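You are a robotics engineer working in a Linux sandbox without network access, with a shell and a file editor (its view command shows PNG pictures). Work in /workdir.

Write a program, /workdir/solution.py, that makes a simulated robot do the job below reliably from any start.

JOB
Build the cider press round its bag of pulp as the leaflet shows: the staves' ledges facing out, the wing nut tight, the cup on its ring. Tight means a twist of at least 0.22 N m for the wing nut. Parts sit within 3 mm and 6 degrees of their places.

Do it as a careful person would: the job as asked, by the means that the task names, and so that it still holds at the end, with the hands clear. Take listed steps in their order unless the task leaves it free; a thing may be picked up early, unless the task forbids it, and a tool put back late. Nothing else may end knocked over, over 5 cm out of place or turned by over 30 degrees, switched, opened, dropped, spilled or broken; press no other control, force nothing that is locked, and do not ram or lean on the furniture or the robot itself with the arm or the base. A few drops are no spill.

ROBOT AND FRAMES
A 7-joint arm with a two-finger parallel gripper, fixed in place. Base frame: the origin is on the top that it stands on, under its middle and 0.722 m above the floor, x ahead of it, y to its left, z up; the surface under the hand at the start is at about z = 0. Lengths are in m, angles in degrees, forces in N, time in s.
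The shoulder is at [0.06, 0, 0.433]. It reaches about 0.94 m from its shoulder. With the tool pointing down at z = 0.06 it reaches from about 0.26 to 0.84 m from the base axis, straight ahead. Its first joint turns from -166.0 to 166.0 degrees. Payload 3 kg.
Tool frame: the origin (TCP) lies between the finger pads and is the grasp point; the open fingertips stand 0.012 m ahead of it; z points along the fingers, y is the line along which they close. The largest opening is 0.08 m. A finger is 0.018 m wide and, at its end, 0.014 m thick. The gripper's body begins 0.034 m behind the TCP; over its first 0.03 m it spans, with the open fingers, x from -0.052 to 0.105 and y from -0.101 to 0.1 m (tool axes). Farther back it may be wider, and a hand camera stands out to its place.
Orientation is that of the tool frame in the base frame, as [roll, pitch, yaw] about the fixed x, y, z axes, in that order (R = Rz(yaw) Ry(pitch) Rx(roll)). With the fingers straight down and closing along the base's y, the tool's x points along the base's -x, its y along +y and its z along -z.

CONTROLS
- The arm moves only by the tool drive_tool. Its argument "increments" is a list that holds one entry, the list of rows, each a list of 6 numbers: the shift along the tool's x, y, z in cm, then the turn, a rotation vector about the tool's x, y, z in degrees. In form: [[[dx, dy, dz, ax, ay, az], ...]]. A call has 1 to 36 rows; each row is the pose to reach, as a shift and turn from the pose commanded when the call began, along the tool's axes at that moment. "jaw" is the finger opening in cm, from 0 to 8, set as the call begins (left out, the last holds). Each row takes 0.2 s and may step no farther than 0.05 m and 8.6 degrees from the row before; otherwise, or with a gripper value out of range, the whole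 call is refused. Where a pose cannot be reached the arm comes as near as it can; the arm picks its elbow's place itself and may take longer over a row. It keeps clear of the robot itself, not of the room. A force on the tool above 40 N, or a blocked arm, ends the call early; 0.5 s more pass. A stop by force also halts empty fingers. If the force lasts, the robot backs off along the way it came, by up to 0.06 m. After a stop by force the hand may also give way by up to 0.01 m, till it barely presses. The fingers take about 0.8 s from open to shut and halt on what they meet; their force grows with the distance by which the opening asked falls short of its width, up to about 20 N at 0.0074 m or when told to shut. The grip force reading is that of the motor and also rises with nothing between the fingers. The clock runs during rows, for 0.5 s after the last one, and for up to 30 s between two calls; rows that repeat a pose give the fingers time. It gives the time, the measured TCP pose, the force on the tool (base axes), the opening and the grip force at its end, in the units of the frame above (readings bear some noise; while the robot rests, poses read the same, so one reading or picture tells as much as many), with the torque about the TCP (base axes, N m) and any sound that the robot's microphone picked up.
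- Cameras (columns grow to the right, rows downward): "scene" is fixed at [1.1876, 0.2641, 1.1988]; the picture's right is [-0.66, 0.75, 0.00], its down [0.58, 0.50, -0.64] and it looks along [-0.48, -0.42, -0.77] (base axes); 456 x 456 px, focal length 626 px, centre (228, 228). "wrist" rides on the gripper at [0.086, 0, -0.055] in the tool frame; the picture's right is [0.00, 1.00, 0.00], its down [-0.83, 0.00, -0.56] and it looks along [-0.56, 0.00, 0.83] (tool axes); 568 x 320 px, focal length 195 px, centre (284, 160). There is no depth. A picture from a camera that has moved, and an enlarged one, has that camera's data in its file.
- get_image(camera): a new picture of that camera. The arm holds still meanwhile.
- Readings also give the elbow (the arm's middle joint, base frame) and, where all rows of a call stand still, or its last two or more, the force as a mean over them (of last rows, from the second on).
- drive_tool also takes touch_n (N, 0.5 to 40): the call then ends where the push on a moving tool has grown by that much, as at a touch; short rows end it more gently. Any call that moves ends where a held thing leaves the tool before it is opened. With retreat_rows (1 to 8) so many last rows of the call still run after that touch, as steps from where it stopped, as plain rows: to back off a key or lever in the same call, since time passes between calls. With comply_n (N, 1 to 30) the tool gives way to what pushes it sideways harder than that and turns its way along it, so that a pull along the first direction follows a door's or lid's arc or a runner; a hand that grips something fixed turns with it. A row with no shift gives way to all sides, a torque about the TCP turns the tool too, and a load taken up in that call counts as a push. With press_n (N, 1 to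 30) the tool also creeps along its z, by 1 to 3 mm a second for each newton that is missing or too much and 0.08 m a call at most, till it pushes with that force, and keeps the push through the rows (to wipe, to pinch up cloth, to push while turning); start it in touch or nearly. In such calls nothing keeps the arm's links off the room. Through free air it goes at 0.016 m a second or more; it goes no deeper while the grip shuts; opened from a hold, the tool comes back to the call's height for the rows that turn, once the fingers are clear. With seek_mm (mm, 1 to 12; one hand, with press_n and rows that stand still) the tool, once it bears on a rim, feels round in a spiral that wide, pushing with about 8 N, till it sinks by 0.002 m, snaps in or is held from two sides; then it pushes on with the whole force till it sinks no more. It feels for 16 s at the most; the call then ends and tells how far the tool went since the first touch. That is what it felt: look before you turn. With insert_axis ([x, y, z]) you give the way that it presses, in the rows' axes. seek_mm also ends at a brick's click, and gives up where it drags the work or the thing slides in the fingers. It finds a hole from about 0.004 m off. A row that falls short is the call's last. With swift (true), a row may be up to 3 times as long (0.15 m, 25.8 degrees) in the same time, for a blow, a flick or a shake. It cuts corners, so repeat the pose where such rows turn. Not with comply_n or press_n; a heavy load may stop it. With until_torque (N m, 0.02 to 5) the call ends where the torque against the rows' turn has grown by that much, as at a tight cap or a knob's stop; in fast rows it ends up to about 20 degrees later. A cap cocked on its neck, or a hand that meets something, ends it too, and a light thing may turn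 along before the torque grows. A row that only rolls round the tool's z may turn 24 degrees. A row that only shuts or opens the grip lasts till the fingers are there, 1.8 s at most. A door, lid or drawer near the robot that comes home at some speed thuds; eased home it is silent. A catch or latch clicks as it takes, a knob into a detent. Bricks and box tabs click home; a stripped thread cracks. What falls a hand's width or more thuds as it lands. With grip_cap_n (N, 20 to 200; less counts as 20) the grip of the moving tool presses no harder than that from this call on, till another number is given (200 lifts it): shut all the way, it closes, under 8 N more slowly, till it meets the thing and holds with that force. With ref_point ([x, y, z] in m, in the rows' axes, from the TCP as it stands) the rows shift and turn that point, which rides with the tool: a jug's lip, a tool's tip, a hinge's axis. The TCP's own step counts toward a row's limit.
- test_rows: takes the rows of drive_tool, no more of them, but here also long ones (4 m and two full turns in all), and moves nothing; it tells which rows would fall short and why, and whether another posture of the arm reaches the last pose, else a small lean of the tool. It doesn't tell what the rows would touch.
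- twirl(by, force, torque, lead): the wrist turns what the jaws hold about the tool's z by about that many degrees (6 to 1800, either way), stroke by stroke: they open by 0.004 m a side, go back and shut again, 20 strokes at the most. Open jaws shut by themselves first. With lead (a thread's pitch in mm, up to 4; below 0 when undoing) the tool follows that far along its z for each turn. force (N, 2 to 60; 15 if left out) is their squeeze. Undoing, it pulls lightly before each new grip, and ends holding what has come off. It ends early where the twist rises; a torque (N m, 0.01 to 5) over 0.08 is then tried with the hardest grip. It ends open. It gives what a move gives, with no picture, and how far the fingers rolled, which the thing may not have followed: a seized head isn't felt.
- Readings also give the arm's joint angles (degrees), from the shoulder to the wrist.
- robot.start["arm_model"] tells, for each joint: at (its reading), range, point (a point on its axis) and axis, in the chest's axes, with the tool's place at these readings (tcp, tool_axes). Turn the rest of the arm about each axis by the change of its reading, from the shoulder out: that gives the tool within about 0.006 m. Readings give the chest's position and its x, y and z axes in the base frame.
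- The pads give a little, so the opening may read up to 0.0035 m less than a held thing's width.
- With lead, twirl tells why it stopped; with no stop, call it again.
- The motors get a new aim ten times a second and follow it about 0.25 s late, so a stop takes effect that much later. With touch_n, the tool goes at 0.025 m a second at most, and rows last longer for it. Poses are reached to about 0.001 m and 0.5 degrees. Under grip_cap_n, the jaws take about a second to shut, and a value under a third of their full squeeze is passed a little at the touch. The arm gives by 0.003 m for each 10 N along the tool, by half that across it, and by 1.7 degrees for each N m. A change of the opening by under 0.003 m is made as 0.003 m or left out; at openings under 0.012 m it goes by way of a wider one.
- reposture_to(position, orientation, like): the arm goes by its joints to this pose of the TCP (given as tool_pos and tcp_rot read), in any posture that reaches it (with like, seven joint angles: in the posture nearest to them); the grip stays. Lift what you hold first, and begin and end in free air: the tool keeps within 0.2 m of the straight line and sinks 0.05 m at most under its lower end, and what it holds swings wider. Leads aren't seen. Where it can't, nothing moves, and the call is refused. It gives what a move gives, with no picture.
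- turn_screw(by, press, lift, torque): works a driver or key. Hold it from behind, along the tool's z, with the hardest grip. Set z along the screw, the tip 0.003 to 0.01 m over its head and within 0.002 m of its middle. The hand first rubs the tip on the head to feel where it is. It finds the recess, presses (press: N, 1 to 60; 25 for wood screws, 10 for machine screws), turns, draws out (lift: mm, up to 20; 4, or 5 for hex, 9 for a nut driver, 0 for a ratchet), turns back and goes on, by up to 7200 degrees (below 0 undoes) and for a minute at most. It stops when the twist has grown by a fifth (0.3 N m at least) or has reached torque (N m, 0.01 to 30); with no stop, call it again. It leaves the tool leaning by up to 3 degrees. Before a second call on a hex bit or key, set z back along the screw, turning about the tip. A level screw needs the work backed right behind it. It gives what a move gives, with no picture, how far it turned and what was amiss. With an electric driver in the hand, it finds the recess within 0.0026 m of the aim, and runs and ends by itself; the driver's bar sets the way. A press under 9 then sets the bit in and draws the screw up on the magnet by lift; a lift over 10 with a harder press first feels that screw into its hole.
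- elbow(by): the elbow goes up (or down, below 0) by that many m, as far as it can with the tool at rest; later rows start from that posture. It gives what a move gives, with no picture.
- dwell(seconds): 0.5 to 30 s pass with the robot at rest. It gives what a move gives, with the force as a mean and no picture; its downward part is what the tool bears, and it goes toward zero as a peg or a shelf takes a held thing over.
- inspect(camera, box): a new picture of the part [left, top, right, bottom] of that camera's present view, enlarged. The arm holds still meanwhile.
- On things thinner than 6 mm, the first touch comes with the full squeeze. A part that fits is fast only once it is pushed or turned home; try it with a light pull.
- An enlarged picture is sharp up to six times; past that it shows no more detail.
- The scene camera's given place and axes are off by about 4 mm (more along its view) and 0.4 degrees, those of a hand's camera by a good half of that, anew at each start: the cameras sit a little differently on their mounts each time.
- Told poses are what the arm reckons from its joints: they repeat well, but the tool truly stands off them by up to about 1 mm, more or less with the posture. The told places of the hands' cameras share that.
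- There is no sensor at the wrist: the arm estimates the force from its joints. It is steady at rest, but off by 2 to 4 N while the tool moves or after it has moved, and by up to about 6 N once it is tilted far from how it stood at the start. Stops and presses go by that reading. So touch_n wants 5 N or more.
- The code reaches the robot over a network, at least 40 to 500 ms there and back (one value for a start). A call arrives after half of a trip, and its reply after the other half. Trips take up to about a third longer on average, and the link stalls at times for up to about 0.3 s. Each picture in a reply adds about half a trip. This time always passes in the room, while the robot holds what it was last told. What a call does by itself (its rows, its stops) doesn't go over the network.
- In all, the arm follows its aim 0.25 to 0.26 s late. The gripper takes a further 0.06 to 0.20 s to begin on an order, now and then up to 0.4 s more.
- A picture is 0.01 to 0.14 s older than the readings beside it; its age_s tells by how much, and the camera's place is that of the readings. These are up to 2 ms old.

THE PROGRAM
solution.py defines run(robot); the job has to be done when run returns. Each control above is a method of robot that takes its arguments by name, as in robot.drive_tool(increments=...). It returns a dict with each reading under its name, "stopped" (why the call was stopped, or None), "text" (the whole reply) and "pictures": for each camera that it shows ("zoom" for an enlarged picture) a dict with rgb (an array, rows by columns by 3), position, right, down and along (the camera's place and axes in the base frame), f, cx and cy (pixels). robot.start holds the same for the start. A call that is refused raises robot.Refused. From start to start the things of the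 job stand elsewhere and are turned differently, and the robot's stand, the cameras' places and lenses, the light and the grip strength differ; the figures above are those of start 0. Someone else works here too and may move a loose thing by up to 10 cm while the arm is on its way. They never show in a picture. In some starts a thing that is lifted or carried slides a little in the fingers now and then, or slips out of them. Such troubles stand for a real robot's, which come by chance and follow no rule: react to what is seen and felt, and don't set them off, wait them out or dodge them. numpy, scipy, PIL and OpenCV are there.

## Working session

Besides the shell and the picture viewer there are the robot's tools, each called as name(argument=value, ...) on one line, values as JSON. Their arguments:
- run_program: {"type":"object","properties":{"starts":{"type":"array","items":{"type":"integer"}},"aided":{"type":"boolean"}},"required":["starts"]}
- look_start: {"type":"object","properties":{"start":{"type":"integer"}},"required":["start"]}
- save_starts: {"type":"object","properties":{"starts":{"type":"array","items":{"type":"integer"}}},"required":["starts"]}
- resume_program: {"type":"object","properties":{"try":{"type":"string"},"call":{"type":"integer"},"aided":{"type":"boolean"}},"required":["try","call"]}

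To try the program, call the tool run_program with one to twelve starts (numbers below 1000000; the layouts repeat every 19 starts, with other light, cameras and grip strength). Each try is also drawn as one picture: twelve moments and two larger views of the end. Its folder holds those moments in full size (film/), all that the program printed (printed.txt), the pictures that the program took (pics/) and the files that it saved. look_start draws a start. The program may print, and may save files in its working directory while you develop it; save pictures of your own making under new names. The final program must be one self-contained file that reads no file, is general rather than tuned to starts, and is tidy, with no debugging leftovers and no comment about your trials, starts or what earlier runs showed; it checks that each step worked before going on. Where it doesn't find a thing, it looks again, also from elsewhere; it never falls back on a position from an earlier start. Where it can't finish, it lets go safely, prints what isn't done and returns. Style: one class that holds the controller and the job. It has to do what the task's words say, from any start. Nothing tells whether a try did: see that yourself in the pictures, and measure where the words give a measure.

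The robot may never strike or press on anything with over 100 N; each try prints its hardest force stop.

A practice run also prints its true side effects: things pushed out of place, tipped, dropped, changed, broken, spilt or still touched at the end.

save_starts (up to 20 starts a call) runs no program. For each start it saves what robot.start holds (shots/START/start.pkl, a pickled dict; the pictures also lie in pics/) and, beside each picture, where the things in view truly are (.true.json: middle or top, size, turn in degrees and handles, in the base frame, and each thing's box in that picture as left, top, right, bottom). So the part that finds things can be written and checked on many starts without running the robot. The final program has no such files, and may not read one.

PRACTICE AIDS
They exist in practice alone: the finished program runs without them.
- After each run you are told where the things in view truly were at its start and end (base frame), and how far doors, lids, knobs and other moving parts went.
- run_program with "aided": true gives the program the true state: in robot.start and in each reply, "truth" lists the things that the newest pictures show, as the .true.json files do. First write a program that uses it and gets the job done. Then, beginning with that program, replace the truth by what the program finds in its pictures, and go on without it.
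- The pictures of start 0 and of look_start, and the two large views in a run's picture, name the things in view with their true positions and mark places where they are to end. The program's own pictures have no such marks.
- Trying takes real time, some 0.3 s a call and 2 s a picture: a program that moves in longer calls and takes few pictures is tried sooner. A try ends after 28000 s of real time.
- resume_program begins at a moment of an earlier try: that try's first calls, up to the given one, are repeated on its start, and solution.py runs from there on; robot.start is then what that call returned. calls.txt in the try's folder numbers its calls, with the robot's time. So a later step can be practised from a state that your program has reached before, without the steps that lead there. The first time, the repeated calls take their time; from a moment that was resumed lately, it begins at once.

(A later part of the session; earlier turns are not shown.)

run_program(starts=[31,32,33,34,35,36,37,38], aided=true)

```text
start 31: the program ran to its end; ended at 659 s after 456 calls; force stops 0; side effects: cp plate1 on the floor; cp hoop was dropped, not set down; cp cup was dropped, not set down; cp shoe was dropped, not set down; picture: runs/020_start31/film.png
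truly, at the start (base frame, m): press stand middle [0.307, 0.265, 0.12], turned -90.0 degrees; stave middle [0.171, 0.611, 0.062], turned 22.0 degrees; stave middle [0.144, 0.462, 0.062], turned 139.0 degrees; stave middle [0.343, 0.432, 0.062], turned 146.0 degrees; stave middle [0.129, 0.26, 0.053], turned -105.0 degrees; stave middle [0.345, 0.495, 0.062], turned -145.0 degrees; stave middle [0.394, 0.438, 0.062], turned -70.0 degrees; stave middle [0.182, 0.377, 0.062], turned -100.0 degrees; stave middle [0.157, 0.298, 0.062], turned -179.0 degrees; hoop middle [0.38, 0.637, 0.017], turned 102.0 degrees; half plate middle [0.218, 0.073, 0.023], turned -90.0 degrees; half plate middle [0.27, -0.19, 0.023], turned -27.0 degrees; packing block middle [0.331, 0.082, 0.019], turned -108.0 degrees; packing block middle [0.169, 0.181, 0.019], turned -128.0 degrees; iron disc middle [0.402, 0.023, 0.015], turned 106.0 degrees; enamel cup middle [0.248, -0.079, 0.027], turned -99.0 degrees
truly, at the end (base frame, m): press stand middle [0.307, 0.265, 0.12], turned -90.0 degrees; stave middle [0.46, 0.315, 0.016], turned -27.0 degrees; stave middle [0.144, 0.462, 0.062], turned 139.0 degrees; stave middle [0.343, 0.432, 0.062], turned 146.0 degrees; stave middle [0.427, 0.037, 0.016], turned -162.0 degrees; stave middle [0.345, 0.495, 0.062], turned -145.0 degrees; stave middle [0.394, 0.438, 0.062], turned -70.0 degrees; stave middle [0.183, 0.377, 0.062], turned -100.0 degrees; stave middle [0.087, 0.343, 0.007], turned -66.0 degrees; hoop middle [0.3, 0.292, 0.101], turned -87.0 degrees; half plate middle [0.47, 0.214, 0.039], turned -18.0 degrees; packing block middle [0.324, 0.071, 0.019], turned -109.0 degrees; packing block middle [0.169, 0.181, 0.019], turned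 -128.0 degrees; iron disc middle [0.417, 0.118, 0.015], turned 124.0 degrees; enamel cup middle [0.367, 0.125, 0.036], turned 152.0 degrees; wing nut middle [0.449, 0.192, 0.023], turned 111.0 degrees

start 32: the program ran to its end; ended at 538 s after 338 calls; force stops 0; side effects: none; picture: runs/020_start32/film.png
truly, at the start (base frame, m): press stand middle [0.324, 0.294, 0.12], turned -1.0 degrees; stave middle [0.184, 0.434, 0.062], turned 101.0 degrees; stave middle [0.151, 0.703, 0.062], turned 179.0 degrees; stave middle [0.22, 0.632, 0.062], turned 64.0 degrees; stave middle [0.357, 0.533, 0.062], turned -84.0 degrees; stave middle [0.141, 0.651, 0.062], turned -10.0 degrees; stave middle [0.377, 0.593, 0.062], turned -111.0 degrees; stave middle [0.438, 0.428, 0.062], turned 111.0 degrees; stave middle [0.152, 0.799, 0.062], turned 37.0 degrees; hoop middle [0.363, 0.745, 0.017], turned 75.0 degrees; half plate middle [0.216, 0.143, 0.023], turned -90.0 degrees; half plate middle [0.302, -0.116, 0.023], turned 0.0 degrees; packing block middle [0.398, -0.073, 0.019], turned 149.0 degrees; packing block middle [0.161, 0.279, 0.019], turned -87.0 degrees; iron disc middle [0.197, -0.027, 0.015], turned -90.0 degrees; enamel cup middle [0.286, 0.005, 0.027], turned 47.0 degrees
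truly, at the end (base frame, m): press stand middle [0.324, 0.294, 0.12], turned -1.0 degrees; stave middle [0.184, 0.434, 0.062], turned 101.0 degrees; stave middle [0.43, 0.309, 0.055], turned 89.0 degrees; stave middle [0.22, 0.632, 0.062], turned 64.0 degrees; stave middle [0.305, 0.517, 0.022], turned -74.0 degrees; stave middle [0.149, 0.645, 0.062], turned -10.0 degrees; stave middle [0.62, 0.59, 0.016], turned -45.0 degrees; stave middle [0.531, 0.421, 0.025], turned 52.0 degrees; stave middle [0.164, 0.792, 0.062], turned 38.0 degrees; hoop middle [0.363, 0.583, 0.026], turned 128.0 degrees; half plate middle [0.216, 0.143, 0.023], turned -90.0 degrees; half plate middle [0.426, 0.147, 0.022], turned 121.0 degrees; packing block middle [0.398, -0.073, 0.019], turned 149.0 degrees; packing block middle [0.161, 0.279, 0.019], turned -87.0 degrees; iron disc middle [0.396, 0.489, 0.026], turned 157.0 degrees; enamel cup middle [0.44, 0.223, 0.045], turned 145.0 degrees

start 33: the program ran to its end; ended at 723 s after 442 calls; force stops 1, the hardest at 40 N; side effects: cp stave2 on the floor; picture: runs/020_start33/film.png
truly, at the start (base frame, m): press stand middle [0.517, 0.089, 0.12], turned -134.0 degrees; stave middle [0.619, 0.295, 0.062], turned 150.0 degrees; stave middle [0.502, 0.256, 0.062], turned -168.0 degrees; stave middle [0.435, 0.331, 0.016], turned -85.0 degrees; stave middle [0.731, 0.102, 0.062], turned -117.0 degrees; stave middle [0.618, 0.222, 0.062], turned 116.0 degrees; stave middle [0.791, 0.428, 0.062], turned 69.0 degrees; stave middle [0.662, 0.025, 0.062], turned -51.0 degrees; stave middle [0.378, 0.271, 0.007], turned 36.0 degrees; hoop middle [0.828, 0.286, 0.017], turned 54.0 degrees; half plate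 middle [0.322, 0.117, 0.023], turned -111.0 degrees; half plate middle [0.333, -0.022, 0.023], turned -58.0 degrees; packing block middle [0.373, -0.061, 0.019], turned -134.0 degrees; packing block middle [0.411, -0.098, 0.019], turned -134.0 degrees; iron disc middle [0.342, -0.173, 0.015], turned -15.0 degrees; enamel cup middle [0.479, -0.109, 0.027], turned -111.0 degrees
truly, at the end (base frame, m): press stand middle [0.517, 0.089, 0.12], turned -134.0 degrees; stave middle [0.531, 0.358, 0.017], turned -126.0 degrees; stave middle [0.53, 0.436, 0.007], turned -93.0 degrees; stave middle [0.613, -0.009, 0.025], turned 102.0 degrees; stave middle [0.618, 0.222, 0.062], turned 116.0 degrees; stave middle [0.791, 0.428, 0.062], turned 69.0 degrees; stave middle [0.732, 0.026, 0.025], turned -37.0 degrees; stave middle [0.378, 0.271, 0.007], turned 36.0 degrees; hoop middle [0.752, 0.282, 0.017], turned 91.0 degrees; half plate middle [0.323, 0.117, 0.023], turned -110.0 degrees; half plate middle [0.513, 0.086, 0.169], turned -134.0 degrees; packing block middle [0.508, -0.093, 0.031], turned -125.0 degrees; packing block middle [0.409, -0.096, 0.019], turned -129.0 degrees; iron disc middle [0.528, -0.086, 0.015], turned 112.0 degrees; enamel cup middle [0.456, -0.094, 0.027], turned -91.0 degrees; wing nut middle [0.517, -0.133, 0.022], turned 33.0 degrees
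Setback: the arm was stopped on its way: the force on the tool passed its limit at 40 N (the readings are from after the stop); the commanded pose is now the measured one.

start 34: the program ran to its end; ended at 655 s after 372 calls; force stops 0; side effects: cp cup was dropped, not set down; cp hoop was dropped, not set down; cp nut was dropped, not set down; picture: runs/020_start34/film.png
truly, at the start (base frame, m): press stand middle [0.307, 0.345, 0.12], turned -90.0 degrees; stave middle [0.077, 0.735, 0.007], turned -104.0 degrees; stave middle [0.25, 0.807, 0.062], turned 68.0 degrees; stave middle [0.149, 0.773, 0.062], turned 136.0 degrees; stave middle [0.302, 0.543, 0.062], turned -130.0 degrees; stave middle [0.385, 0.731, 0.062], turned -172.0 degrees; stave middle [0.43, 0.474, 0.062], turned 12.0 degrees; stave middle [0.194, 0.772, 0.062], turned 58.0 degrees; stave middle [0.445, 0.399, 0.062], turned 140.0 degrees; hoop middle [0.443, 0.593, 0.017], turned 11.0 degrees; half plate middle [0.217, 0.154, 0.023], turned -90.0 degrees; half plate middle [0.272, -0.085, 0.023], turned -80.0 degrees; packing block middle [0.356, 0.154, 0.019], turned -19.0 degrees; packing block middle [0.436, 0.196, 0.019], turned -84.0 degrees; iron disc middle [0.168, 0.247, 0.015], turned -70.0 degrees; enamel cup middle [0.28, 0.003, 0.027], turned -90.0 degrees
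truly, at the end (base frame, m): press stand middle [0.307, 0.346, 0.12], turned -90.0 degrees; stave middle [0.077, 0.735, 0.007], turned -104.0 degrees; stave middle [0.25, 0.807, 0.062], turned 68.0 degrees; stave middle [0.284, 0.509, 0.025], turned -55.0 degrees; stave middle [0.346, 0.597, 0.025], turned -162.0 degrees; stave middle [0.376, 0.73, 0.062], turned -169.0 degrees; stave middle [0.155, 0.264, 0.028], turned 142.0 degrees; stave middle [0.194, 0.771, 0.062], turned 57.0 degrees; stave middle [0.359, 0.217, 0.031], turned -21.0 degrees; hoop middle [0.294, 0.37, 0.101], turned 91.0 degrees; half plate middle [0.409, 0.116, 0.026], turned 131.0 degrees; half plate middle [0.444, -0.136, 0.018], turned -35.0 degrees; packing block middle [0.356, 0.153, 0.019], turned -18.0 degrees; packing block middle [0.453, 0.201, 0.019], turned -90.0 degrees; iron disc middle [0.168, 0.247, 0.015], turned -70.0 degrees; enamel cup middle [0.295, -0.016, 0.027], turned -93.0 degrees

start 35: the program ran to its end; ended at 730 s after 432 calls; force stops 0; side effects: cp hoop was dropped, not set down; cp nut was dropped, not set down; cp cup was dropped, not set down; picture: runs/020_start35/film.png
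truly, at the start (base frame, m): press stand middle [0.296, 0.34, 0.12], turned -91.0 degrees; stave middle [0.141, 0.632, 0.062], turned 146.0 degrees; stave middle [0.184, 0.809, 0.062], turned 52.0 degrees; stave middle [0.273, 0.493, 0.062], turned -116.0 degrees; stave middle [0.431, 0.427, 0.062], turned -36.0 degrees; stave middle [0.222, 0.576, 0.062], turned -58.0 degrees; stave middle [0.339, 0.771, 0.062], turned 22.0 degrees; stave middle [0.141, 0.543, 0.062], turned 32.0 degrees; stave middle [0.266, 0.778, 0.062], turned 115.0 degrees; hoop middle [0.425, 0.619, 0.017], turned -50.0 degrees; half plate middle [0.142, 0.334, 0.023], turned 7.0 degrees; half plate middle [0.226, 0.108, 0.023], turned 172.0 degrees; packing block middle [0.294, 0.132, 0.019], turned -91.0 degrees; packing block middle [0.39, 0.16, 0.019], turned 36.0 degrees; iron disc middle [0.179, -0.02, 0.015], turned -91.0 degrees; enamel cup middle [0.265, -0.119, 0.027], turned -17.0 degrees
truly, at the end (base frame, m): press stand middle [0.296, 0.34, 0.12], turned -91.0 degrees; stave middle [0.141, 0.632, 0.062], turned 146.0 degrees; stave middle [0.452, 0.235, 0.026], turned -1.0 degrees; stave middle [0.273, 0.493, 0.062], turned -116.0 degrees; stave middle [0.451, 0.352, 0.025], turned -160.0 degrees; stave middle [0.223, 0.576, 0.062], turned -58.0 degrees; stave middle [0.596, 0.343, 0.019], turned -92.0 degrees; stave middle [0.141, 0.543, 0.062], turned 32.0 degrees; stave middle [0.266, 0.778, 0.062], turned 115.0 degrees; hoop middle [0.287, 0.368, 0.101], turned 89.0 degrees; half plate middle [0.095, 0.236, 0.017], turned -7.0 degrees; half plate middle [0.226, 0.108, 0.023], turned 171.0 degrees; packing block middle [0.317, 0.363, 0.165], turned -99.0 degrees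; packing block middle [0.202, 0.52, 0.032], turned 126.0 degrees; enamel cup middle [0.322, -0.078, 0.027], turned -18.0 degrees; wing nut middle [0.418, 0.27, 0.022], turned -76.0 degrees
Setback: no free way for the arm.
Setback: no free way for the arm.
Setback: no free way for the arm.
Setback: no free way for the arm.
Setback: no free way for the arm.

start 36: the program ran to its end; ended at 621 s after 378 calls; force stops 0; side effects: none; picture: runs/020_start36/film.png
truly, at the start (base frame, m): press stand middle [0.299, 0.347, 0.12], turned -90.0 degrees; stave middle [0.181, 0.775, 0.062], turned -155.0 degrees; stave middle [0.161, 0.699, 0.062], turned 162.0 degrees; stave middle [0.29, 0.772, 0.062], turned 180.0 degrees; stave middle [0.337, 0.516, 0.062], turned 5.0 degrees; stave middle [0.234, 0.501, 0.062], turned -33.0 degrees; stave middle [0.282, 0.808, 0.062], turned -99.0 degrees; stave middle [0.067, 0.77, 0.007], turned -99.0 degrees; stave middle [0.171, 0.368, 0.062], turned -118.0 degrees; hoop middle [0.422, 0.695, 0.017], turned -108.0 degrees; half plate middle [0.209, 0.156, 0.023], turned -90.0 degrees; half plate middle [0.122, 0.27, 0.021], turned 128.0 degrees; packing block middle [0.301, 0.14, 0.019], turned -90.0 degrees; packing block middle [0.281, -0.017, 0.019], turned -166.0 degrees; iron disc middle [0.256, -0.104, 0.015], turned 113.0 degrees; enamel cup middle [0.406, -0.031, 0.027], turned 100.0 degrees
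truly, at the end (base frame, m): press stand middle [0.299, 0.347, 0.12], turned -90.0 degrees; stave middle [0.199, 0.264, 0.029], turned -94.0 degrees; stave middle [0.161, 0.699, 0.062], turned 162.0 degrees; stave middle [-0.027, 0.5, 0.007], turned 137.0 degrees; stave middle [0.343, 0.596, 0.016], turned -16.0 degrees; stave middle [0.234, 0.501, 0.062], turned -33.0 degrees; stave middle [0.043, 0.682, 0.007], turned 53.0 degrees; stave middle [0.067, 0.77, 0.007], turned -99.0 degrees; stave middle [0.171, 0.368, 0.062], turned -118.0 degrees; hoop middle [0.398, 0.422, 0.061], turned 151.0 degrees; half plate middle [0.243, 0.184, 0.023], turned -79.0 degrees; half plate middle [0.053, 0.364, 0.014], turned 159.0 degrees; packing block middle [0.289, 0.077, 0.019], turned -91.0 degrees; packing block middle [0.284, -0.04, 0.019], turned -142.0 degrees; iron disc middle [0.256, -0.104, 0.015], turned 113.0 degrees; wing nut middle [0.412, 0.278, 0.027], turned 149.0 degrees

start 37: the program ran to its end; ended at 683 s after 424 calls; force stops 0; side effects: cp shoe on the floor; picture: runs/020_start37/film.png
truly, at the start (base frame, m): press stand middle [0.453, 0.034, 0.12], turned -135.0 degrees; stave middle [0.63, 0.318, 0.062], turned -120.0 degrees; stave middle [0.368, 0.16, 0.062], turned 69.0 degrees; stave middle [0.437, 0.206, 0.062], turned -146.0 degrees; stave middle [0.252, 0.165, 0.016], turned -29.0 degrees; stave middle [0.54, 0.34, 0.062], turned -94.0 degrees; stave middle [0.699, 0.428, 0.062], turned 46.0 degrees; stave middle [0.428, 0.323, 0.016], turned -158.0 degrees; stave middle [0.66, 0.366, 0.062], turned -113.0 degrees; hoop middle [0.797, 0.293, 0.017], turned 20.0 degrees; half plate middle [0.078, -0.241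, 0.023], turned -63.0 degrees; half plate middle [0.194, -0.094, 0.023], turned -135.0 degrees; packing block middle [0.281, -0.056, 0.019], turned -80.0 degrees; packing block middle [0.251, 0.051, 0.019], turned 50.0 degrees; iron disc middle [0.38, -0.172, 0.015], turned 23.0 degrees; enamel cup middle [0.19, -0.187, 0.027], turned -135.0 degrees
truly, at the end (base frame, m): press stand middle [0.453, 0.034, 0.12], turned -135.0 degrees; stave middle [0.461, -0.115, 0.016], turned 128.0 degrees; stave middle [0.368, 0.16, 0.062], turned 69.0 degrees; stave middle [0.347, 0.026, 0.034], turned -21.0 degrees; stave middle [0.252, 0.165, 0.016], turned -29.0 degrees; stave middle [0.45, 0.373, 0.007], turned -126.0 degrees; stave middle [0.7, 0.429, 0.062], turned 46.0 degrees; stave middle [0.448, 0.3, 0.012], turned -142.0 degrees; stave middle [0.66, 0.366, 0.062], turned -113.0 degrees; hoop middle [0.796, 0.292, 0.017], turned 21.0 degrees; half plate middle [0.134, -0.361, 0.014], turned 153.0 degrees; half plate middle [0.243, -0.334, 0.026], turned -70.0 degrees; packing block middle [0.248, 0.005, 0.019], turned 37.0 degrees; packing block middle [0.251, 0.049, 0.019], turned 50.0 degrees; enamel cup middle [0.337, -0.113, 0.034], turned 142.0 degrees; wing nut middle [0.286, -0.263, 0.022], turned 23.0 degrees

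start 38: the program ran to its end; ended at 579 s after 409 calls; force stops 0; side effects: cp block1 on the floor; cp hoop was dropped, not set down; cp cup was dropped, not set down; cp shoe was dropped, not set down; cp nut was dropped, not set down; picture: runs/020_start38/film.png
truly, at the start (base frame, m): press stand middle [0.39, -0.298, 0.12], turned 179.0 degrees; stave middle [0.863, -0.202, 0.062], turned -141.0 degrees; stave middle [0.489, -0.188, 0.062], turned 172.0 degrees; stave middle [0.526, -0.436, 0.062], turned 2.0 degrees; stave middle [0.622, -0.453, 0.062], turned -120.0 degrees; stave middle [0.596, -0.068, 0.007], turned 180.0 degrees; stave middle [0.751, -0.128, 0.053], turned -167.0 degrees; stave middle [0.708, -0.386, 0.062], turned 76.0 degrees; stave middle [0.537, -0.07, 0.007], turned -28.0 degrees; hoop middle [0.816, -0.361, 0.017], turned 86.0 degrees; half plate middle [0.2, -0.204, 0.023], turned 179.0 degrees; half plate middle [0.118, -0.203, 0.023], turned 179.0 degrees; packing block middle [-0.005, -0.281, 0.019], turned -7.0 degrees; packing block middle [0.142, -0.363, 0.019], turned 113.0 degrees; iron disc middle [0.03, -0.181, 0.015], turned 179.0 degrees; enamel cup middle [0.327, -0.141, 0.027], turned -73.0 degrees
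truly, at the end (base frame, m): press stand middle [0.39, -0.298, 0.12], turned 179.0 degrees; stave middle [0.937, -0.239, 0.007], turned -132.0 degrees; stave middle [0.489, -0.188, 0.062], turned 172.0 degrees; stave middle [0.316, -0.449, 0.016], turned 90.0 degrees; stave middle [0.622, -0.453, 0.062], turned -120.0 degrees; stave middle [0.596, -0.068, 0.007], turned 180.0 degrees; stave middle [0.298, -0.226, 0.034], turned -174.0 degrees; stave middle [0.701, -0.423, 0.025], turned 53.0 degrees; stave middle [0.538, -0.07, 0.007], turned -28.0 degrees; hoop middle [0.709, -0.427, 0.017], turned 129.0 degrees; half plate middle [0.106, -0.337, 0.023], turned -157.0 degrees; half plate middle [0.214, -0.209, 0.023], turned 179.0 degrees; packing block middle [-0.203, -0.497, -0.712], turned -138.0 degrees; packing block middle [0.083, -0.379, 0.019], turned 142.0 degrees; iron disc middle [-0.094, -0.524, 0.012], turned 111.0 degrees; enamel cup middle [0.231, -0.356, 0.034], turned -79.0 degrees
```

```bash
cd /workdir; ls runs/020*/drop*.pk | wc -l; export OMP_NUM_THREADS=1 OPENBLAS_NUM_THREADS=1; cat > dev/droplib.py <<'E'
import sys; sys.path.insert(0,'/workdir/dev')
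from devlib import *
G=load(*ALL); globals().update(G)
NAMES={'press stand':'stand','packing block':'block','iron disc':'disc','enamel cup':'cup'}
def getdrop(f):
    d=pickle.load(open(f,'rb')); V=[]
    for v in d['views']:
        v=Record(**v); v.image=cv2.imdecode(v.png,1).astype(np.float32); v.blockers=[Record(shape=finger_shape(round(v.width/MM)),pose=v.tool)]; V.append(v)
    K=[make_thing(*t) for t in d['known']]
    T=[t for t in d['truth'] if NAMES.get(t['name'],t['name'])==d['name']]
    T=[t for t in T if not any(k.name==d['name'] and np.linalg.norm(middle_of(k)-t['centre'])<0.008 for k in K)]
    T.sort(key=lambda t:np.linalg.norm((np.array(t['centre'])-d['last'][:3,3])[:2]))
    return d,V,K,(T[0] if T else None)
if __name__=='__main__':
    for f in sorted(glob.glob('runs/020*/drop*.pk'),key=lambda f:pickle.load(open(f,'rb'))['name']):
        d,V,K,t=getdrop(f); last=carry(d['last'],SHAPES[d['name']].centre)
        s='%s/%s %-6s h%3.0f'%(f[14:16],f[-5:-3],d['name'][:6],1000*last[2])
        if t: s+=' d%3.0f z%3.0f tilt %s'%(1000*np.linalg.norm((t['centre']-last)[:2]),1000*t['centre'][2],t.get('tilt'))
        for p,sup in d['found']: s+=' | %.2f up %.0f'%(sup,angle(p[:3,2],Z))+(' err %.0f'%(1000*np.linalg.norm(carry(p,SHAPES[d['name']].centre)-t['centre'])) if t else '')
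        print(s)
E
python3 dev/droplib.py | paste - - | column -t -s$'\t' | cut -c1-170
```

```text
93bash: column: command not found
```

```bash
cd /workdir; export OMP_NUM_THREADS=1 OPENBLAS_NUM_THREADS=1; python3 dev/droplib.py | cut -c1-100
```

```text
35/13 block  h258 d  6 z165 tilt 0
35/04 block  h309 d  4 z165 tilt 0 | 0.42 up 0 err 233
37/12 block  h148 d  1 z 19 tilt 0 | 0.81 up 0 err 0
37/05 block  h291 d175 z 19 tilt 180 | 0.87 up 0 err 2
33/13 block  h193 d 14 z 31 tilt 0 | 0.69 up 0 err 100
36/05 block  h149 d  1 z 19 tilt 0 | 0.85 up 0 err 1
38/11 block  h395 d 85 z-712 tilt 90
35/12 cup    h157 d  1 z 27 tilt 0 | 0.90 up 0 err 0
35/03 cup    h213 d  2 z 27 tilt 0 | 0.87 up 0 err 1
37/03 cup    h147 d 51 z 34 tilt 87
34/04 cup    h157 d  2 z 27 tilt 0 | 0.85 up 0 err 1
34/11 cup    h186 d 13 z 27 tilt 0 | 0.85 up 0 err 0
32/03 cup    h228 d  0 z 45 tilt 0
36/04 cup    h268 d410 z-697 tilt 87
38/03 cup    h156 d 50 z 34 tilt 87
31/13 cup    h310 d 37 z 36 tilt 39
31/04 cup    h163 d 11 z 27 tilt 0 | 0.82 up 0 err 1
37/04 disc   h310 d488 z-695 tilt 90
33/04 disc   h219 d  1 z 15 tilt 0 | 0.80 up 0 err 4
32/04 disc   h 85 d  2 z 15 tilt 0 | 0.76 up 0 err 0
32/10 disc   h365 d187 z 26 tilt 25
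38/04 disc   h315 d124 z 13 tilt 166 | 0.86 up 14 err 2
38/10 disc   h142 d  2 z 12 tilt 167 | 0.81 up 13 err 2
31/05 disc   h198 d  1 z 15 tilt 0 | 0.79 up 0 err 1
35/11 half p h265 d232 z 17 tilt 126
35/01 half p h173 d 30 z 14 tilt 0 | 0.80 up 0 err 1
37/02 half p h179 d 43 z 14 tilt 180 | 0.59 up 3 err 15
37/01 half p h225 d 80 z 23 tilt 180
33/02 half p h153 d  1 z 23 tilt 0 | 0.73 up 0 err 1
33/12 half p h232 d  2 z169 tilt 0 | 0.79 up 0 err 0
33/11 half p h153 d  1 z 23 tilt 0 | 0.72 up 0 err 0
33/01 half p h158 d  3 z 23 tilt 0 | 0.84 up 0 err 1
34/02 half p h299 d 81 z 18 tilt 124
34/01 half p h296 d109 z 26 tilt 126 | 0.45 up 0 err 3
32/01 half p h263 d 47 z 22 tilt 139
36/02 half p h161 d  3 z 23 tilt 0 | 0.78 up 0 err 1
36/10 half p h154 d  2 z 23 tilt 0 | 0.85 up 0 err 1
36/01 half p h111 d  3 z 19 tilt 10 | 0.76 up 10 err 2
38/01 half p h300 d120 z 23 tilt 0 | 0.76 up 0 err 2
31/02 half p h311 d 63 z 23 tilt 0 | 0.86 up 0 err 1
31/12 half p h233 d128 z 39 tilt 54
31/01 half p h469
35/05 hoop   h255 d  0 z101 tilt 0
37/06 hoop   h145 d  2 z 17 tilt 0 | 0.79 up 0 err 1
33/05 hoop   h224 d  3 z 17 tilt 0 | 0.76 up 0 err 1
34/05 hoop   h264 d  1 z101 tilt 0
32/05 hoop   h181 d 36 z 27 tilt 8 | 0.51 up 0 err 10
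36/06 hoop   h257 d 31 z 61 tilt 42
38/05 hoop   h277 d 91 z 17 tilt 0 | 0.75 up 0 err 3
31/06 hoop   h306 d  5 z101 tilt 0
35/08 stave  h191 d  1 z 62 tilt 0 | 0.83 up 0 err 1
35/09 stave  h442 d 32 z 25 tilt 90 | 0.89 up 90 err 0
35/06 stave  h247 d 69 z 26 tilt 109 | 0.44 up 90 err 41
35/07 stave  h312 d 80 z 26 tilt 109
35/10 stave  h192 d  1 z 62 tilt 0 | 0.82 up 0 err 1
37/08 stave  h278 d123 z 16 tilt 90 | 0.78 up 93 err 4
37/09 stave  h193 d  1 z 62 tilt 0 | 0.80 up 0 err 1
37/11 stave  h192 d 96 z  7 tilt 90 | 0.76 up 90 err 1
37/07 stave  h219 d 64 z 12 tilt 84 | 0.88 up 83 err 1
37/10 stave  h264 d 95 z 34 tilt 90
33/08 stave  h310 d286 z 17 tilt 108
33/09 stave  h199 d 95 z 25 tilt 90 | 0.81 up 90 err 2
33/06 stave  h170 d 79 z 25 tilt 90 | 0.89 up 90 err 1
33/07 stave  h258 d 98 z 17 tilt 108 | 0.51 up 92 err 14
33/10 stave  h247 d 93 z 17 tilt 108 | 0.81 up 90 err 80
34/08 stave  h191 d  1 z 62 tilt 0 | 0.81 up 0 err 1
34/09 stave  h246 d 58 z 25 tilt 90 | 0.88 up 90 err 108
34/06 stave  h278 d178 z 28 tilt 90
34/07 stave  h218 d 90 z 31 tilt 112 | 0.46 up 88 err 64
34/10 stave  h193 d  1 z 62 tilt 0 | 0.77 up 0 err 1
32/08 stave  h194 d  0 z 62 tilt 0 | 0.72 up 0 err 1
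32/09 stave  h192 d  1 z 62 tilt 0 | 0.62 up 0 err 1
32/06 stave  h200 d 67 z 16 tilt 90 | 0.76 up 90 err 1
32/07 stave  h307 d 61 z 55 tilt 146 | 0.42 up 0 err 62
36/08 stave  h242 d113 z 29 tilt 112 | 0.45 up 86 err 212
36/09 stave  h246 d109 z  7 tilt 90 | 0.74 up 90 err 1
36/07 stave  h239 d 89 z  7 tilt 90 | 0.74 up 93 err 4
38/08 stave  h366 d109 z 16 tilt 90 | 0.48 up 85 err 100
38/09 stave  h192 d 84 z  7 tilt 90 | 0.77 up 90 err 2
38/06 stave  h136 d  2 z  7 tilt 90 | 0.79 up 90 err 2
38/07 stave  h246 d 93 z 34 tilt 90
31/08 stave  h280 d 88 z  7 tilt 90 | 0.75 up 90 err 1
31/09 stave  h192 d  1 z 62 tilt 0 | 0.69 up 0 err 1
31/11 stave  h420 d 69 z 16 tilt 90 | 0.84 up 90 err 1
31/07 stave  h132 d  1 z 62 tilt 0 | 0.79 up 0 err 1
31/10 stave  h234 d 82 z 16 tilt 90 | 0.90 up 90 err 1
35/02 wing n h285 d 90 z 22 tilt 0 | 0.82 up 0 err 0
33/03 wing n h363
34/03 wing n h261 | 0.50 up 0
32/02 wing n h180 | 0.76 up 0
36/03 wing n h248
38/02 wing n h506
31/03 wing n h383 d131 z 23 tilt 90 | 0.55 up 0 err 5
```

```bash
cd /workdir; export OMP_NUM_THREADS=1 OPENBLAS_NUM_THREADS=1; cat > dev/t_dropview.py <<'E'
from droplib import *
ims=[]
for a in sys.argv[1:]:
    s,n,*k=a.split('/'); d,V,K,t=getdrop('runs/020_start%s/drop%s.pk'%(s,n))
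    for j in (map(int,k[0]) if k else [0]):
        v=V[j]; im=v.image[...,::-1].astype(np.uint8).copy()
        im=overlay(G,v,[],K,1.0)
        if t: cv2.circle(im,tuple(project(v,np.array(t['centre'])).astype(int).tolist()),30,(255,0,255),1)
        cv2.putText(im,a+' '+d['name'],(4,16),0,.55,(0,255,255),1); ims.append(im)
grid(ims,3,'pics/views.png')
E
python3 dev/t_dropview.py 35/11 34/02 31/12 36/06 35/07 37/10 32/07 31/13 32/10 34/07 33/03 36/03
```

```text
(no output)
```

View /workdir/pics/views.png

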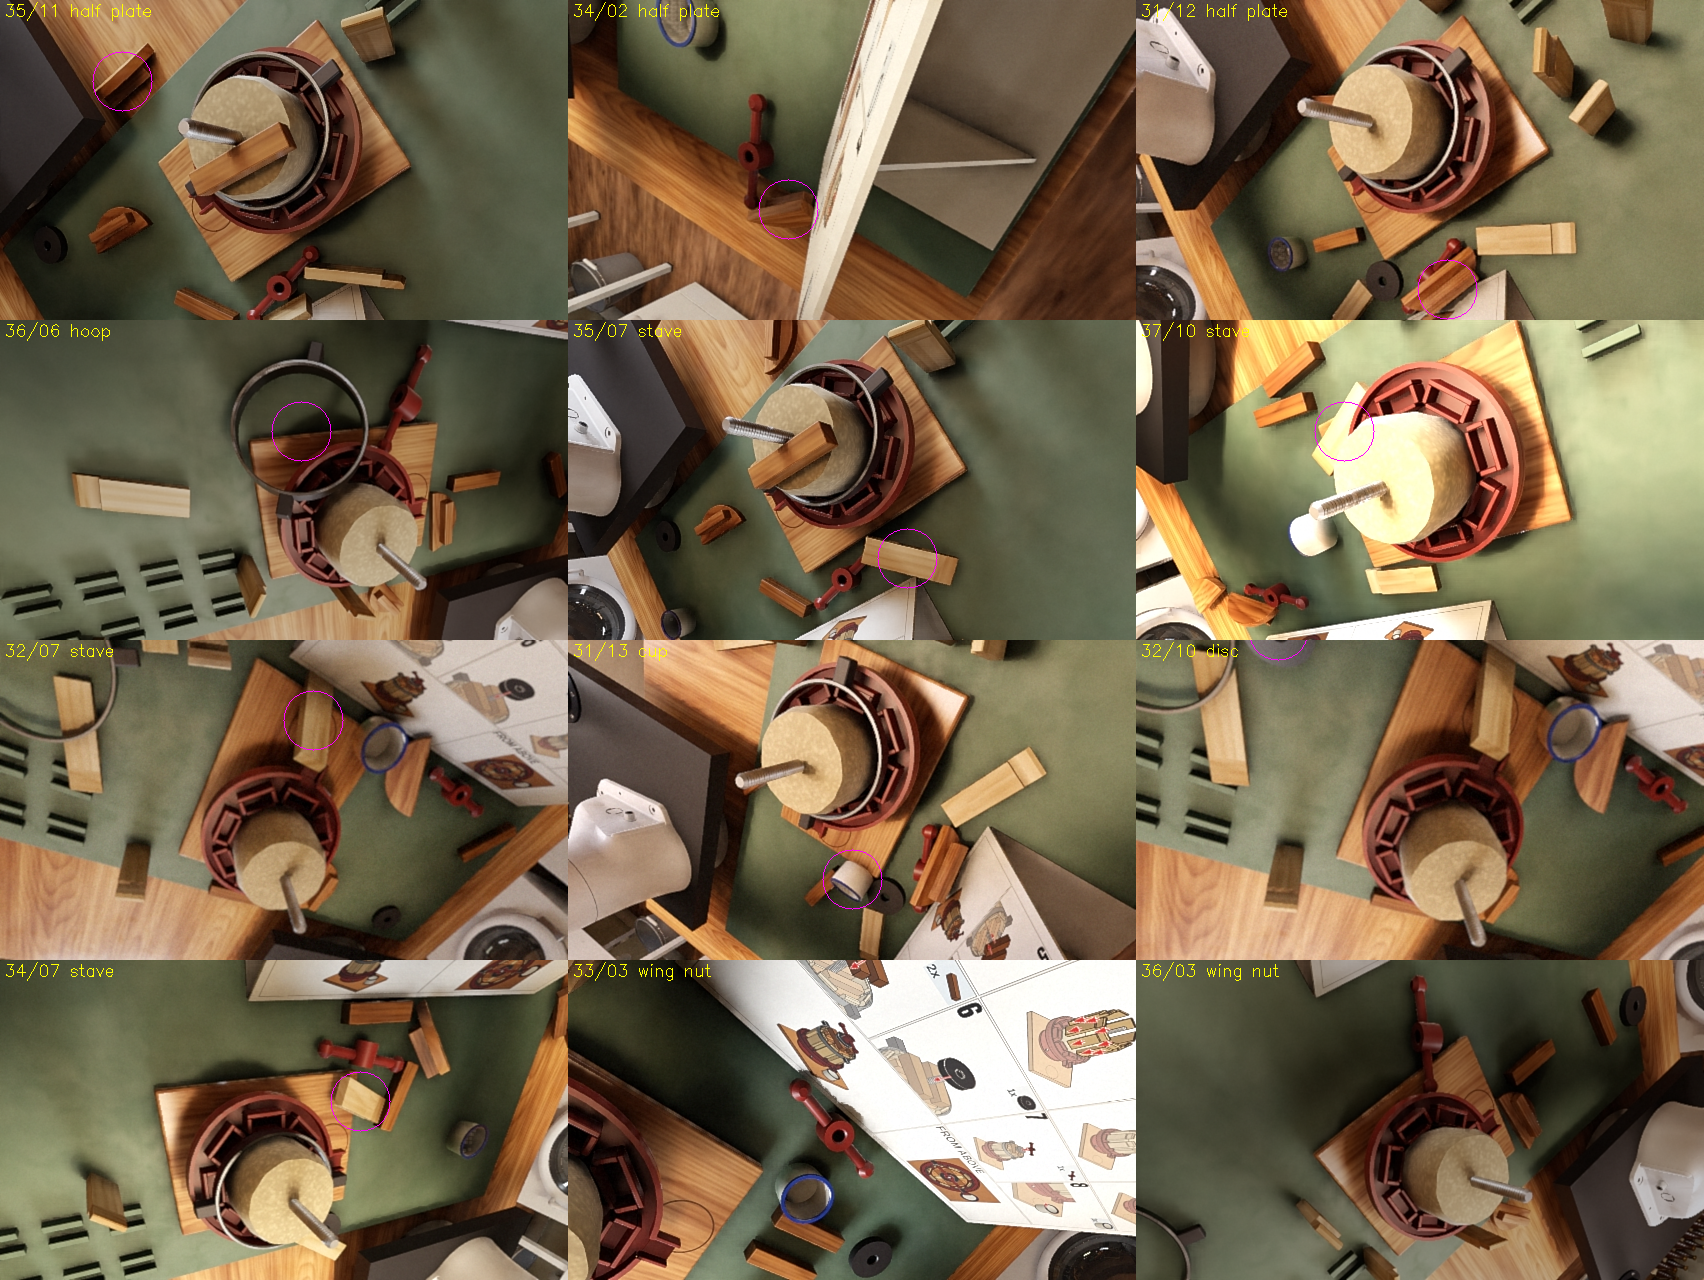

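```bash
cd /workdir; export OMP_NUM_THREADS=1 OPENBLAS_NUM_THREADS=1; cat > dev/t_fallen.py <<'E'
from droplib import *
from scipy.ndimage import gaussian_filter
import os
P=dict(N=200000,pw=4,mask=1,K=14,lv=50,blur=1.0,th=5,pieces=48)
for a in sys.argv[1:]:
    if '=' in a: k,v=a.split('='); P[k]=eval(v)
def without_known(view,known):
    """A copy of the view in which the edges of known things are painted over."""
    mask=np.zeros(view.size[::-1],np.uint8); eye=view.pose[:3,3]
    for t in known:
        s=t.shape
        if not len(s.mid): continue
        mid=carry(t.pose,s.mid); keep=showing(s,carry(inverse(t.pose),eye)); keep[keep]=in_sight(view,mid[keep],known)
        ends=project(view,carry(t.pose,np.stack([s.mid-s.half,s.mid+s.half],1)[keep]))
        cv2.polylines(mask,np.rint(ends).astype(np.int32),False,1,P['th'])
    return mask
def edge_field2(views, cells, height):
    rows, columns = cells.shape[:2]
    plane = np.c_[cells[0, 1] - cells[0, 0], cells[1, 0] - cells[0, 0], cells[0, 0] + height * Z]
    total, count = np.zeros((rows, columns, 3), np.float32), np.ones((rows, columns, 1), np.float32)
    for view in views:
        lens = np.array([[view.f, 0, view.centre[0]], [0, view.f, view.centre[1]], [0, 0, 1]])
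        warp = lens @ view.pose[:3, :3].T @ (plane - np.outer(view.pose[:3, 3], Z))
        flat, seen, fresh = (cv2.warpPerspective(image, warp, (columns, rows), flags=cv2.INTER_LINEAR | cv2.WARP_INVERSE_MAP)
                      for image in (cv2.GaussianBlur(view.image, None, 0.7), np.ones(view.size[::-1], np.uint8),view.fresh))
        seen = cv2.erode(seen, np.ones((5, 5)))
        x, y, w, h = cv2.boundingRect(seen)
        if w:
            part = np.s_[y:y + h, x:x + w]
            level = 8 * (cv2.blur(flat[part], (7, 7)) + 20)
            gx, gy = (cv2.Sobel(flat[part], -1, *order) / level for order in ((1, 0), (0, 1)))
            a, b = (cv2.transform(g, np.ones((1, 3))) for g in (gy * gy - gx * gx, -2 * gx * gy))
            size = np.sqrt(cv2.magnitude(a, b)) + 1e-6
            under = np.float32((view.pose[:3, 3] - cells[0, 0]) @ plane[:, :2] / CELL ** 2)
            u, v = np.arange(x, x + w, dtype="f") - under[0], np.arange(y, y + h, dtype="f")[:, None] - under[1]
            upright = (a * (u * u - v * v) + b * 2 * u * v) / (u * u + v * v + 100)
            total[part] += cv2.merge([a, b, upright]) * (fresh[part]*seen[part] / (size * (size + 0.06)))[..., None]
            count[part] += seen[part][..., None]
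    return (total / count)
def propose_fallen(name,views,cells,known,rng):
    shape=SHAPES[name]
    for v in views: v.fresh=1-without_known(v,known).astype(np.float32)*P['mask']
    frame=pose(cells[0,0])@turn(Z,bearing(cells[0,1]-cells[0,0])); size=np.array([CELL,CELL,LEVEL])
    volume=np.stack([edge_field2(views,cells,l*LEVEL) for l in range(P['lv'])]).transpose(2,1,0,3)
    top=np.array(volume.shape[:3])-1
    skin=np.clip(np.rint(carry(inverse(frame),np.concatenate([carry(t.pose,t.shape.skin) for t in known]))/size),0,top).astype(int)
    free=np.ones(volume.shape[:3],np.float32); free[tuple(skin.T)]=0
    strength=np.maximum(np.hypot(volume[...,0],volume[...,1]),volume[...,2])*(gaussian_filter(free,(1,1,.6))>0.9)
    odds=strength.ravel().astype(float)**P['pw']
    chosen=rng.permutation(len(shape.mid))[:]
    length=np.linalg.norm(shape.half,axis=1)*np.where(shape.sharp,1,0.35)
    chosen=rng.choice(len(length),min(P['pieces'],len(length)),False,length/length.sum())
    mid,along,n1,n2,sharp=(x[chosen].astype(np.float32) for x in (shape.mid-shape.centre,unit(shape.half),shape.n1,shape.n2,shape.sharp))
    def score(R,p,vol):
        R=R.astype(np.float32); out=[]
        for i in range(0,len(R),10000):
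            r=R[i:i+10000]
            x,y,z=np.clip(np.rint((r@mid.T+p[i:i+10000,:,None].astype('f'))/size[:,None].astype('f')),0,top[:,None]).astype(np.int32).transpose(1,0,2)
            f=vol.reshape(-1,3).take((x*vol.shape[1]+y)*vol.shape[2]+z,0); dx,dy,dz=(r@along.T).transpose(1,0,2)
            a,b=r[:,2]@n1.T,r[:,2]@n2.T
            w=np.where(sharp>0,np.clip(0.45+np.maximum(a,b),0,1),np.clip(1-np.abs(a+b),0,1))
            s=np.sqrt(np.maximum(f[...,0]*(dx*dx-dy*dy)+f[...,1]*2*dx*dy+f[...,2]*dz*dz,0))
            out.append((w*s).sum(1)/(w.sum(1)+4))
        return np.concatenate(out)
    volume[[0,-1]]=volume[:,[0,-1]]=volume[:,:,[0,-1]]=0
    N=P['N']; vox=np.array(np.unravel_index(rng.choice(len(odds),N,p=odds/odds.sum()),strength.shape)).T
    f=volume[tuple(vox.T)]; k=rng.integers(len(shape.mid),size=N)
    e=unit(shape.half); side=unit(np.cross(e,shape.n1)); F=np.stack([e,side,np.cross(e,side)],1)
    ang=np.c_[np.arctan2(f[:,1],f[:,0])/2+np.pi*rng.integers(2,size=N),rng.uniform(-1.5,1.5,N)*rng.random(N)**2,rng.uniform(0,2*np.pi,N)]
    R=Rotation.from_euler('ZYX',ang).as_matrix()@F[k]; p=vox*size-np.einsum('nij,nj->ni',R,shape.mid[k]-shape.centre)
    soft=np.ascontiguousarray(gaussian_filter(volume,(P['blur'],P['blur'],P['blur']*.6,0))); volume=np.ascontiguousarray(volume)
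    s=score(R,p,soft)
    for keep,step,vol in ((3000,1,soft),(1500,.7,soft),(700,.5,soft),(400,.4,volume),(400,.25,volume)):
        best=np.argsort(-s)[:keep]; R,p=R[best],p[best]; M=16
        tw=rng.normal(size=(keep,M,6))*step*0.0028; tw[:,0]=0
        R2=Rotation.from_rotvec(tw[...,3:].reshape(-1,3)/shape.radius*1.6).as_matrix()@np.repeat(R,M,0); p2=(p[:,None]+tw[...,:3]).reshape(-1,3)
        s=score(R2,p2,vol).reshape(keep,M); j=s.argmax(1)+M*np.arange(keep); R,p,s=R2[j],p2[j],s.max(1)
    out=[]
    for i in np.argsort(-s):
        t=make_thing(name,frame@pose(p[i],R[i])@pose(-shape.centre)); t.score=s[i]; pts=carry(t.pose,shape.marks)
        if all(np.percentile(o.tree.query(pts)[0],90)>0.006 for o in out) and sinking(t,known[1])<0.006 and not any(overlap(t,k) for k in known):
            t.tree=cKDTree(carry(t.pose,shape.skin)); out.append(t)
            if len(out)>=P['K']: break
    return out
if __name__=='__main__':
  sel=[a for a in sys.argv[1:] if '=' not in a]
  if sel==['odd']: sel='35/13 35/04 33/13 37/03 32/03 38/03 31/13 32/10 35/11 37/02 37/01 34/02 34/01 32/01 31/12 35/05 34/05 32/05 36/06 31/06 35/06 35/07 37/10 33/07 33/10 34/06 34/07 32/07 36/08 38/08 38/07 33/03 34/03 36/03 31/03'.split()
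  ok=0; res={}
  for a in sel:
    d,V,K,t=getdrop('runs/020_start%s/drop%s.pk'%tuple(a.split('/'))); rng=np.random.default_rng(0); t0=time.time()
    cells=lattice(pose(carry(d['last'],SHAPES[d['name']].centre)*(X+Y)),.22,.22,CELL)
    C=propose_fallen(d['name'],V,cells,K,rng); t1=time.time()
    fits=[refit(make_thing(c.name,c.pose),V,K,leeway(3,3,4,4),rng) for c in C]
    err=[1000*np.linalg.norm(middle_of(f)-t['centre']) if t else -1 for f in fits]
    b=int(np.argmax([f.support for f in fits])); r=[i for i,e in enumerate(err) if e<7]; res[a]=fits[b].pose
    ok+=err[b]<12 and fits[b].support>.5
    print(a,'%-6s'%d['name'][:6],'%.1f %.1f s'%(t1-t0,time.time()-t1),'best #%d sup %.2f err %.0f up %.0f'%(b,fits[b].support,err[b],angle(fits[b].pose[:3,2],Z)),'| true',[(i,round(fits[i].support,2)) for i in r[:3]],'| false %.2f'%max([f.support for f,e in zip(fits,err) if e>20]+[0]))
  print(ok,len(sel)); pickle.dump(res,open('/tmp/fallen.pk','wb'))
E
python3 dev/t_fallen.py odd 2>&1 | sed 's/np.float64//g' | cut -c1-140
```

```text
35/13 block  1.9 0.5 s best #6 sup 0.58 err 228 up 55 | true [] | false 0.58
35/04 block  1.7 0.5 s best #0 sup 0.83 err 1 up 94 | true [(0, 0.83), (1, 0.62)] | false 0.38
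33/13 block  1.8 0.5 s best #1 sup 0.84 err 2 up 91 | true [(1, 0.84), (8, 0.79)] | false 0.71
37/03 cup    1.9 0.3 s best #6 sup 0.50 err 197 up 90 | true [] | false 0.50
32/03 cup    1.8 0.8 s best #9 sup 0.60 err 1 up 8 | true [(9, 0.6)] | false 0.52
38/03 cup    1.8 0.2 s best #9 sup 0.42 err 251 up 75 | true [] | false 0.42
31/13 cup    2.2 0.7 s best #7 sup 0.47 err 172 up 166 | true [] | false 0.47
32/10 disc   1.7 0.5 s best #8 sup 0.70 err 2 up 152 | true [(8, 0.7)] | false 0.48
35/11 half p 1.9 0.7 s best #6 sup 0.40 err 16 up 116 | true [] | false 0.39
37/02 half p 1.8 1.0 s best #7 sup 0.91 err 114 up 179 | true [] | false 0.91
37/01 half p 1.7 0.9 s best #1 sup 0.92 err 2 up 179 | true [(0, 0.91), (1, 0.92), (2, 0.92)] | false 0.00
34/02 half p 1.8 0.5 s best #0 sup 0.81 err 254 up 126 | true [] | false 0.81
34/01 half p 2.1 0.7 s best #4 sup 0.47 err 9 up 40 | true [(7, 0.41)] | false 0.34
32/01 half p 1.8 0.8 s best #3 sup 0.78 err 2 up 140 | true [(3, 0.78), (11, 0.78)] | false 0.36
31/12 half p 2.0 1.1 s best #10 sup 0.41 err 21 up 70 | true [] | false 0.41
35/05 hoop   2.0 1.1 s best #0 sup 0.28 err 225 up 84 | true [] | false 0.28
34/05 hoop   1.8 1.1 s best #7 sup 0.38 err 244 up 89 | true [] | false 0.38
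32/05 hoop   1.8 1.5 s best #6 sup 0.70 err 2 up 170 | true [(0, 0.69), (1, 0.59), (3, 0.58)] | false 0.00
36/06 hoop   2.0 1.7 s best #7 sup 0.57 err 2 up 42 | true [(0, 0.52), (2, 0.51), (3, 0.53)] | false 0.25
31/06 hoop   1.6 0.8 s best #4 sup 0.28 err 229 up 88 | true [] | false 0.28
35/06 stave  1.4 0.3 s best #1 sup 0.58 err 2 up 105 | true [(1, 0.58)] | false 0.53
35/07 stave  1.5 0.3 s best #2 sup 0.57 err 168 up 18 | true [] | false 0.57
37/10 stave  2.0 0.5 s best #2 sup 0.79 err 2 up 89 | true [(1, 0.51), (2, 0.79), (4, 0.51)] | false 0.49
33/07 stave  2.0 0.6 s best #4 sup 0.61 err 4 up 104 | true [(4, 0.61)] | false 0.16
33/10 stave  1.7 0.6 s best #4 sup 0.81 err 80 up 90 | true [(1, 0.78), (5, 0.78), (7, 0.71)] | false 0.81
34/06 stave  1.6 0.6 s best #0 sup 0.71 err 2 up 90 | true [(0, 0.71), (1, 0.58), (2, 0.68)] | false 0.40
34/07 stave  1.8 0.7 s best #1 sup 0.71 err 0 up 111 | true [(0, 0.49), (1, 0.71), (5, 0.71)] | false 0.41
32/07 stave  1.8 0.3 s best #3 sup 0.61 err 166 up 134 | true [] | false 0.61
36/08 stave  1.8 0.5 s best #0 sup 0.61 err 1 up 79 | true [(0, 0.61)] | false 0.35
38/08 stave  1.8 0.7 s best #2 sup 0.81 err 224 up 89 | true [(0, 0.76), (3, 0.45), (6, 0.59)] | false 0.81
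38/07 stave  1.9 0.9 s best #5 sup 0.87 err 2 up 90 | true [(0, 0.64), (1, 0.64), (2, 0.64)] | false 0.48
33/03 wing n 2.1 0.7 s best #8 sup 0.32 err -1 up 90 | true [(0, 0.26), (1, 0.27), (2, 0.25)] | false 0.00
34/03 wing n 1.9 0.5 s best #2 sup 0.38 err -1 up 88 | true [(0, 0.27), (1, 0.25), (2, 0.38)] | false 0.00
36/03 wing n 2.0 0.5 s best #2 sup 0.41 err -1 up 91 | true [(0, 0.31), (1, 0.31), (2, 0.41)] | false 0.00
31/03 wing n 1.9 0.6 s best #8 sup 0.53 err 278 up 80 | true [] | false 0.53
15 35
```

```bash
cd /workdir; export OMP_NUM_THREADS=1 OPENBLAS_NUM_THREADS=1; sed -i 's/^    odds=strength.ravel/    P["S"]=strength\n    odds=strength.ravel/' dev/t_fallen.py; cat > dev/t_fv.py <<'E'
import sys; args=sys.argv[1:]
from t_fallen import *
ims=[]
for a in [x for x in args if '=' not in x]:
    d,V,K,t=getdrop('runs/020_start%s/drop%s.pk'%tuple(a.split('/'))); rng=np.random.default_rng(0)
    cells=lattice(pose(carry(d['last'],SHAPES[d['name']].centre)*(X+Y)),.22,.22,CELL)
    C=propose_fallen(d['name'],V,cells,K,rng)
    S=cv2.resize((np.clip(P['S'].max(2).T/0.7,0,1)**2*255).astype(np.uint8),(320,320))[::-1]; S=np.dstack([S]*3).copy()
    px=lambda p:(int((p[0]-cells[0,0,0])/.44*320),320-int((p[1]-cells[0,0,1])/.44*320))
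    if t: cv2.circle(S,px(t['centre']),25,(255,0,255),1)
    for c in C: cv2.circle(S,px(middle_of(c)),2,(0,255,0),-1)
    v=V[0]; im=overlay(G,v,C[:3],K,1.0); im[v.fresh<0.5]//=3
    cv2.putText(im,a+' '+d['name'],(4,16),0,.55,(0,255,255),1); ims.append(np.hstack([im,S]))
grid(ims,2,'pics/views.png')
E
python3 dev/t_fv.py 37/03 35/05 33/03 36/03 35/07 32/07 34/01 38/03
```

```text
(no output)
```

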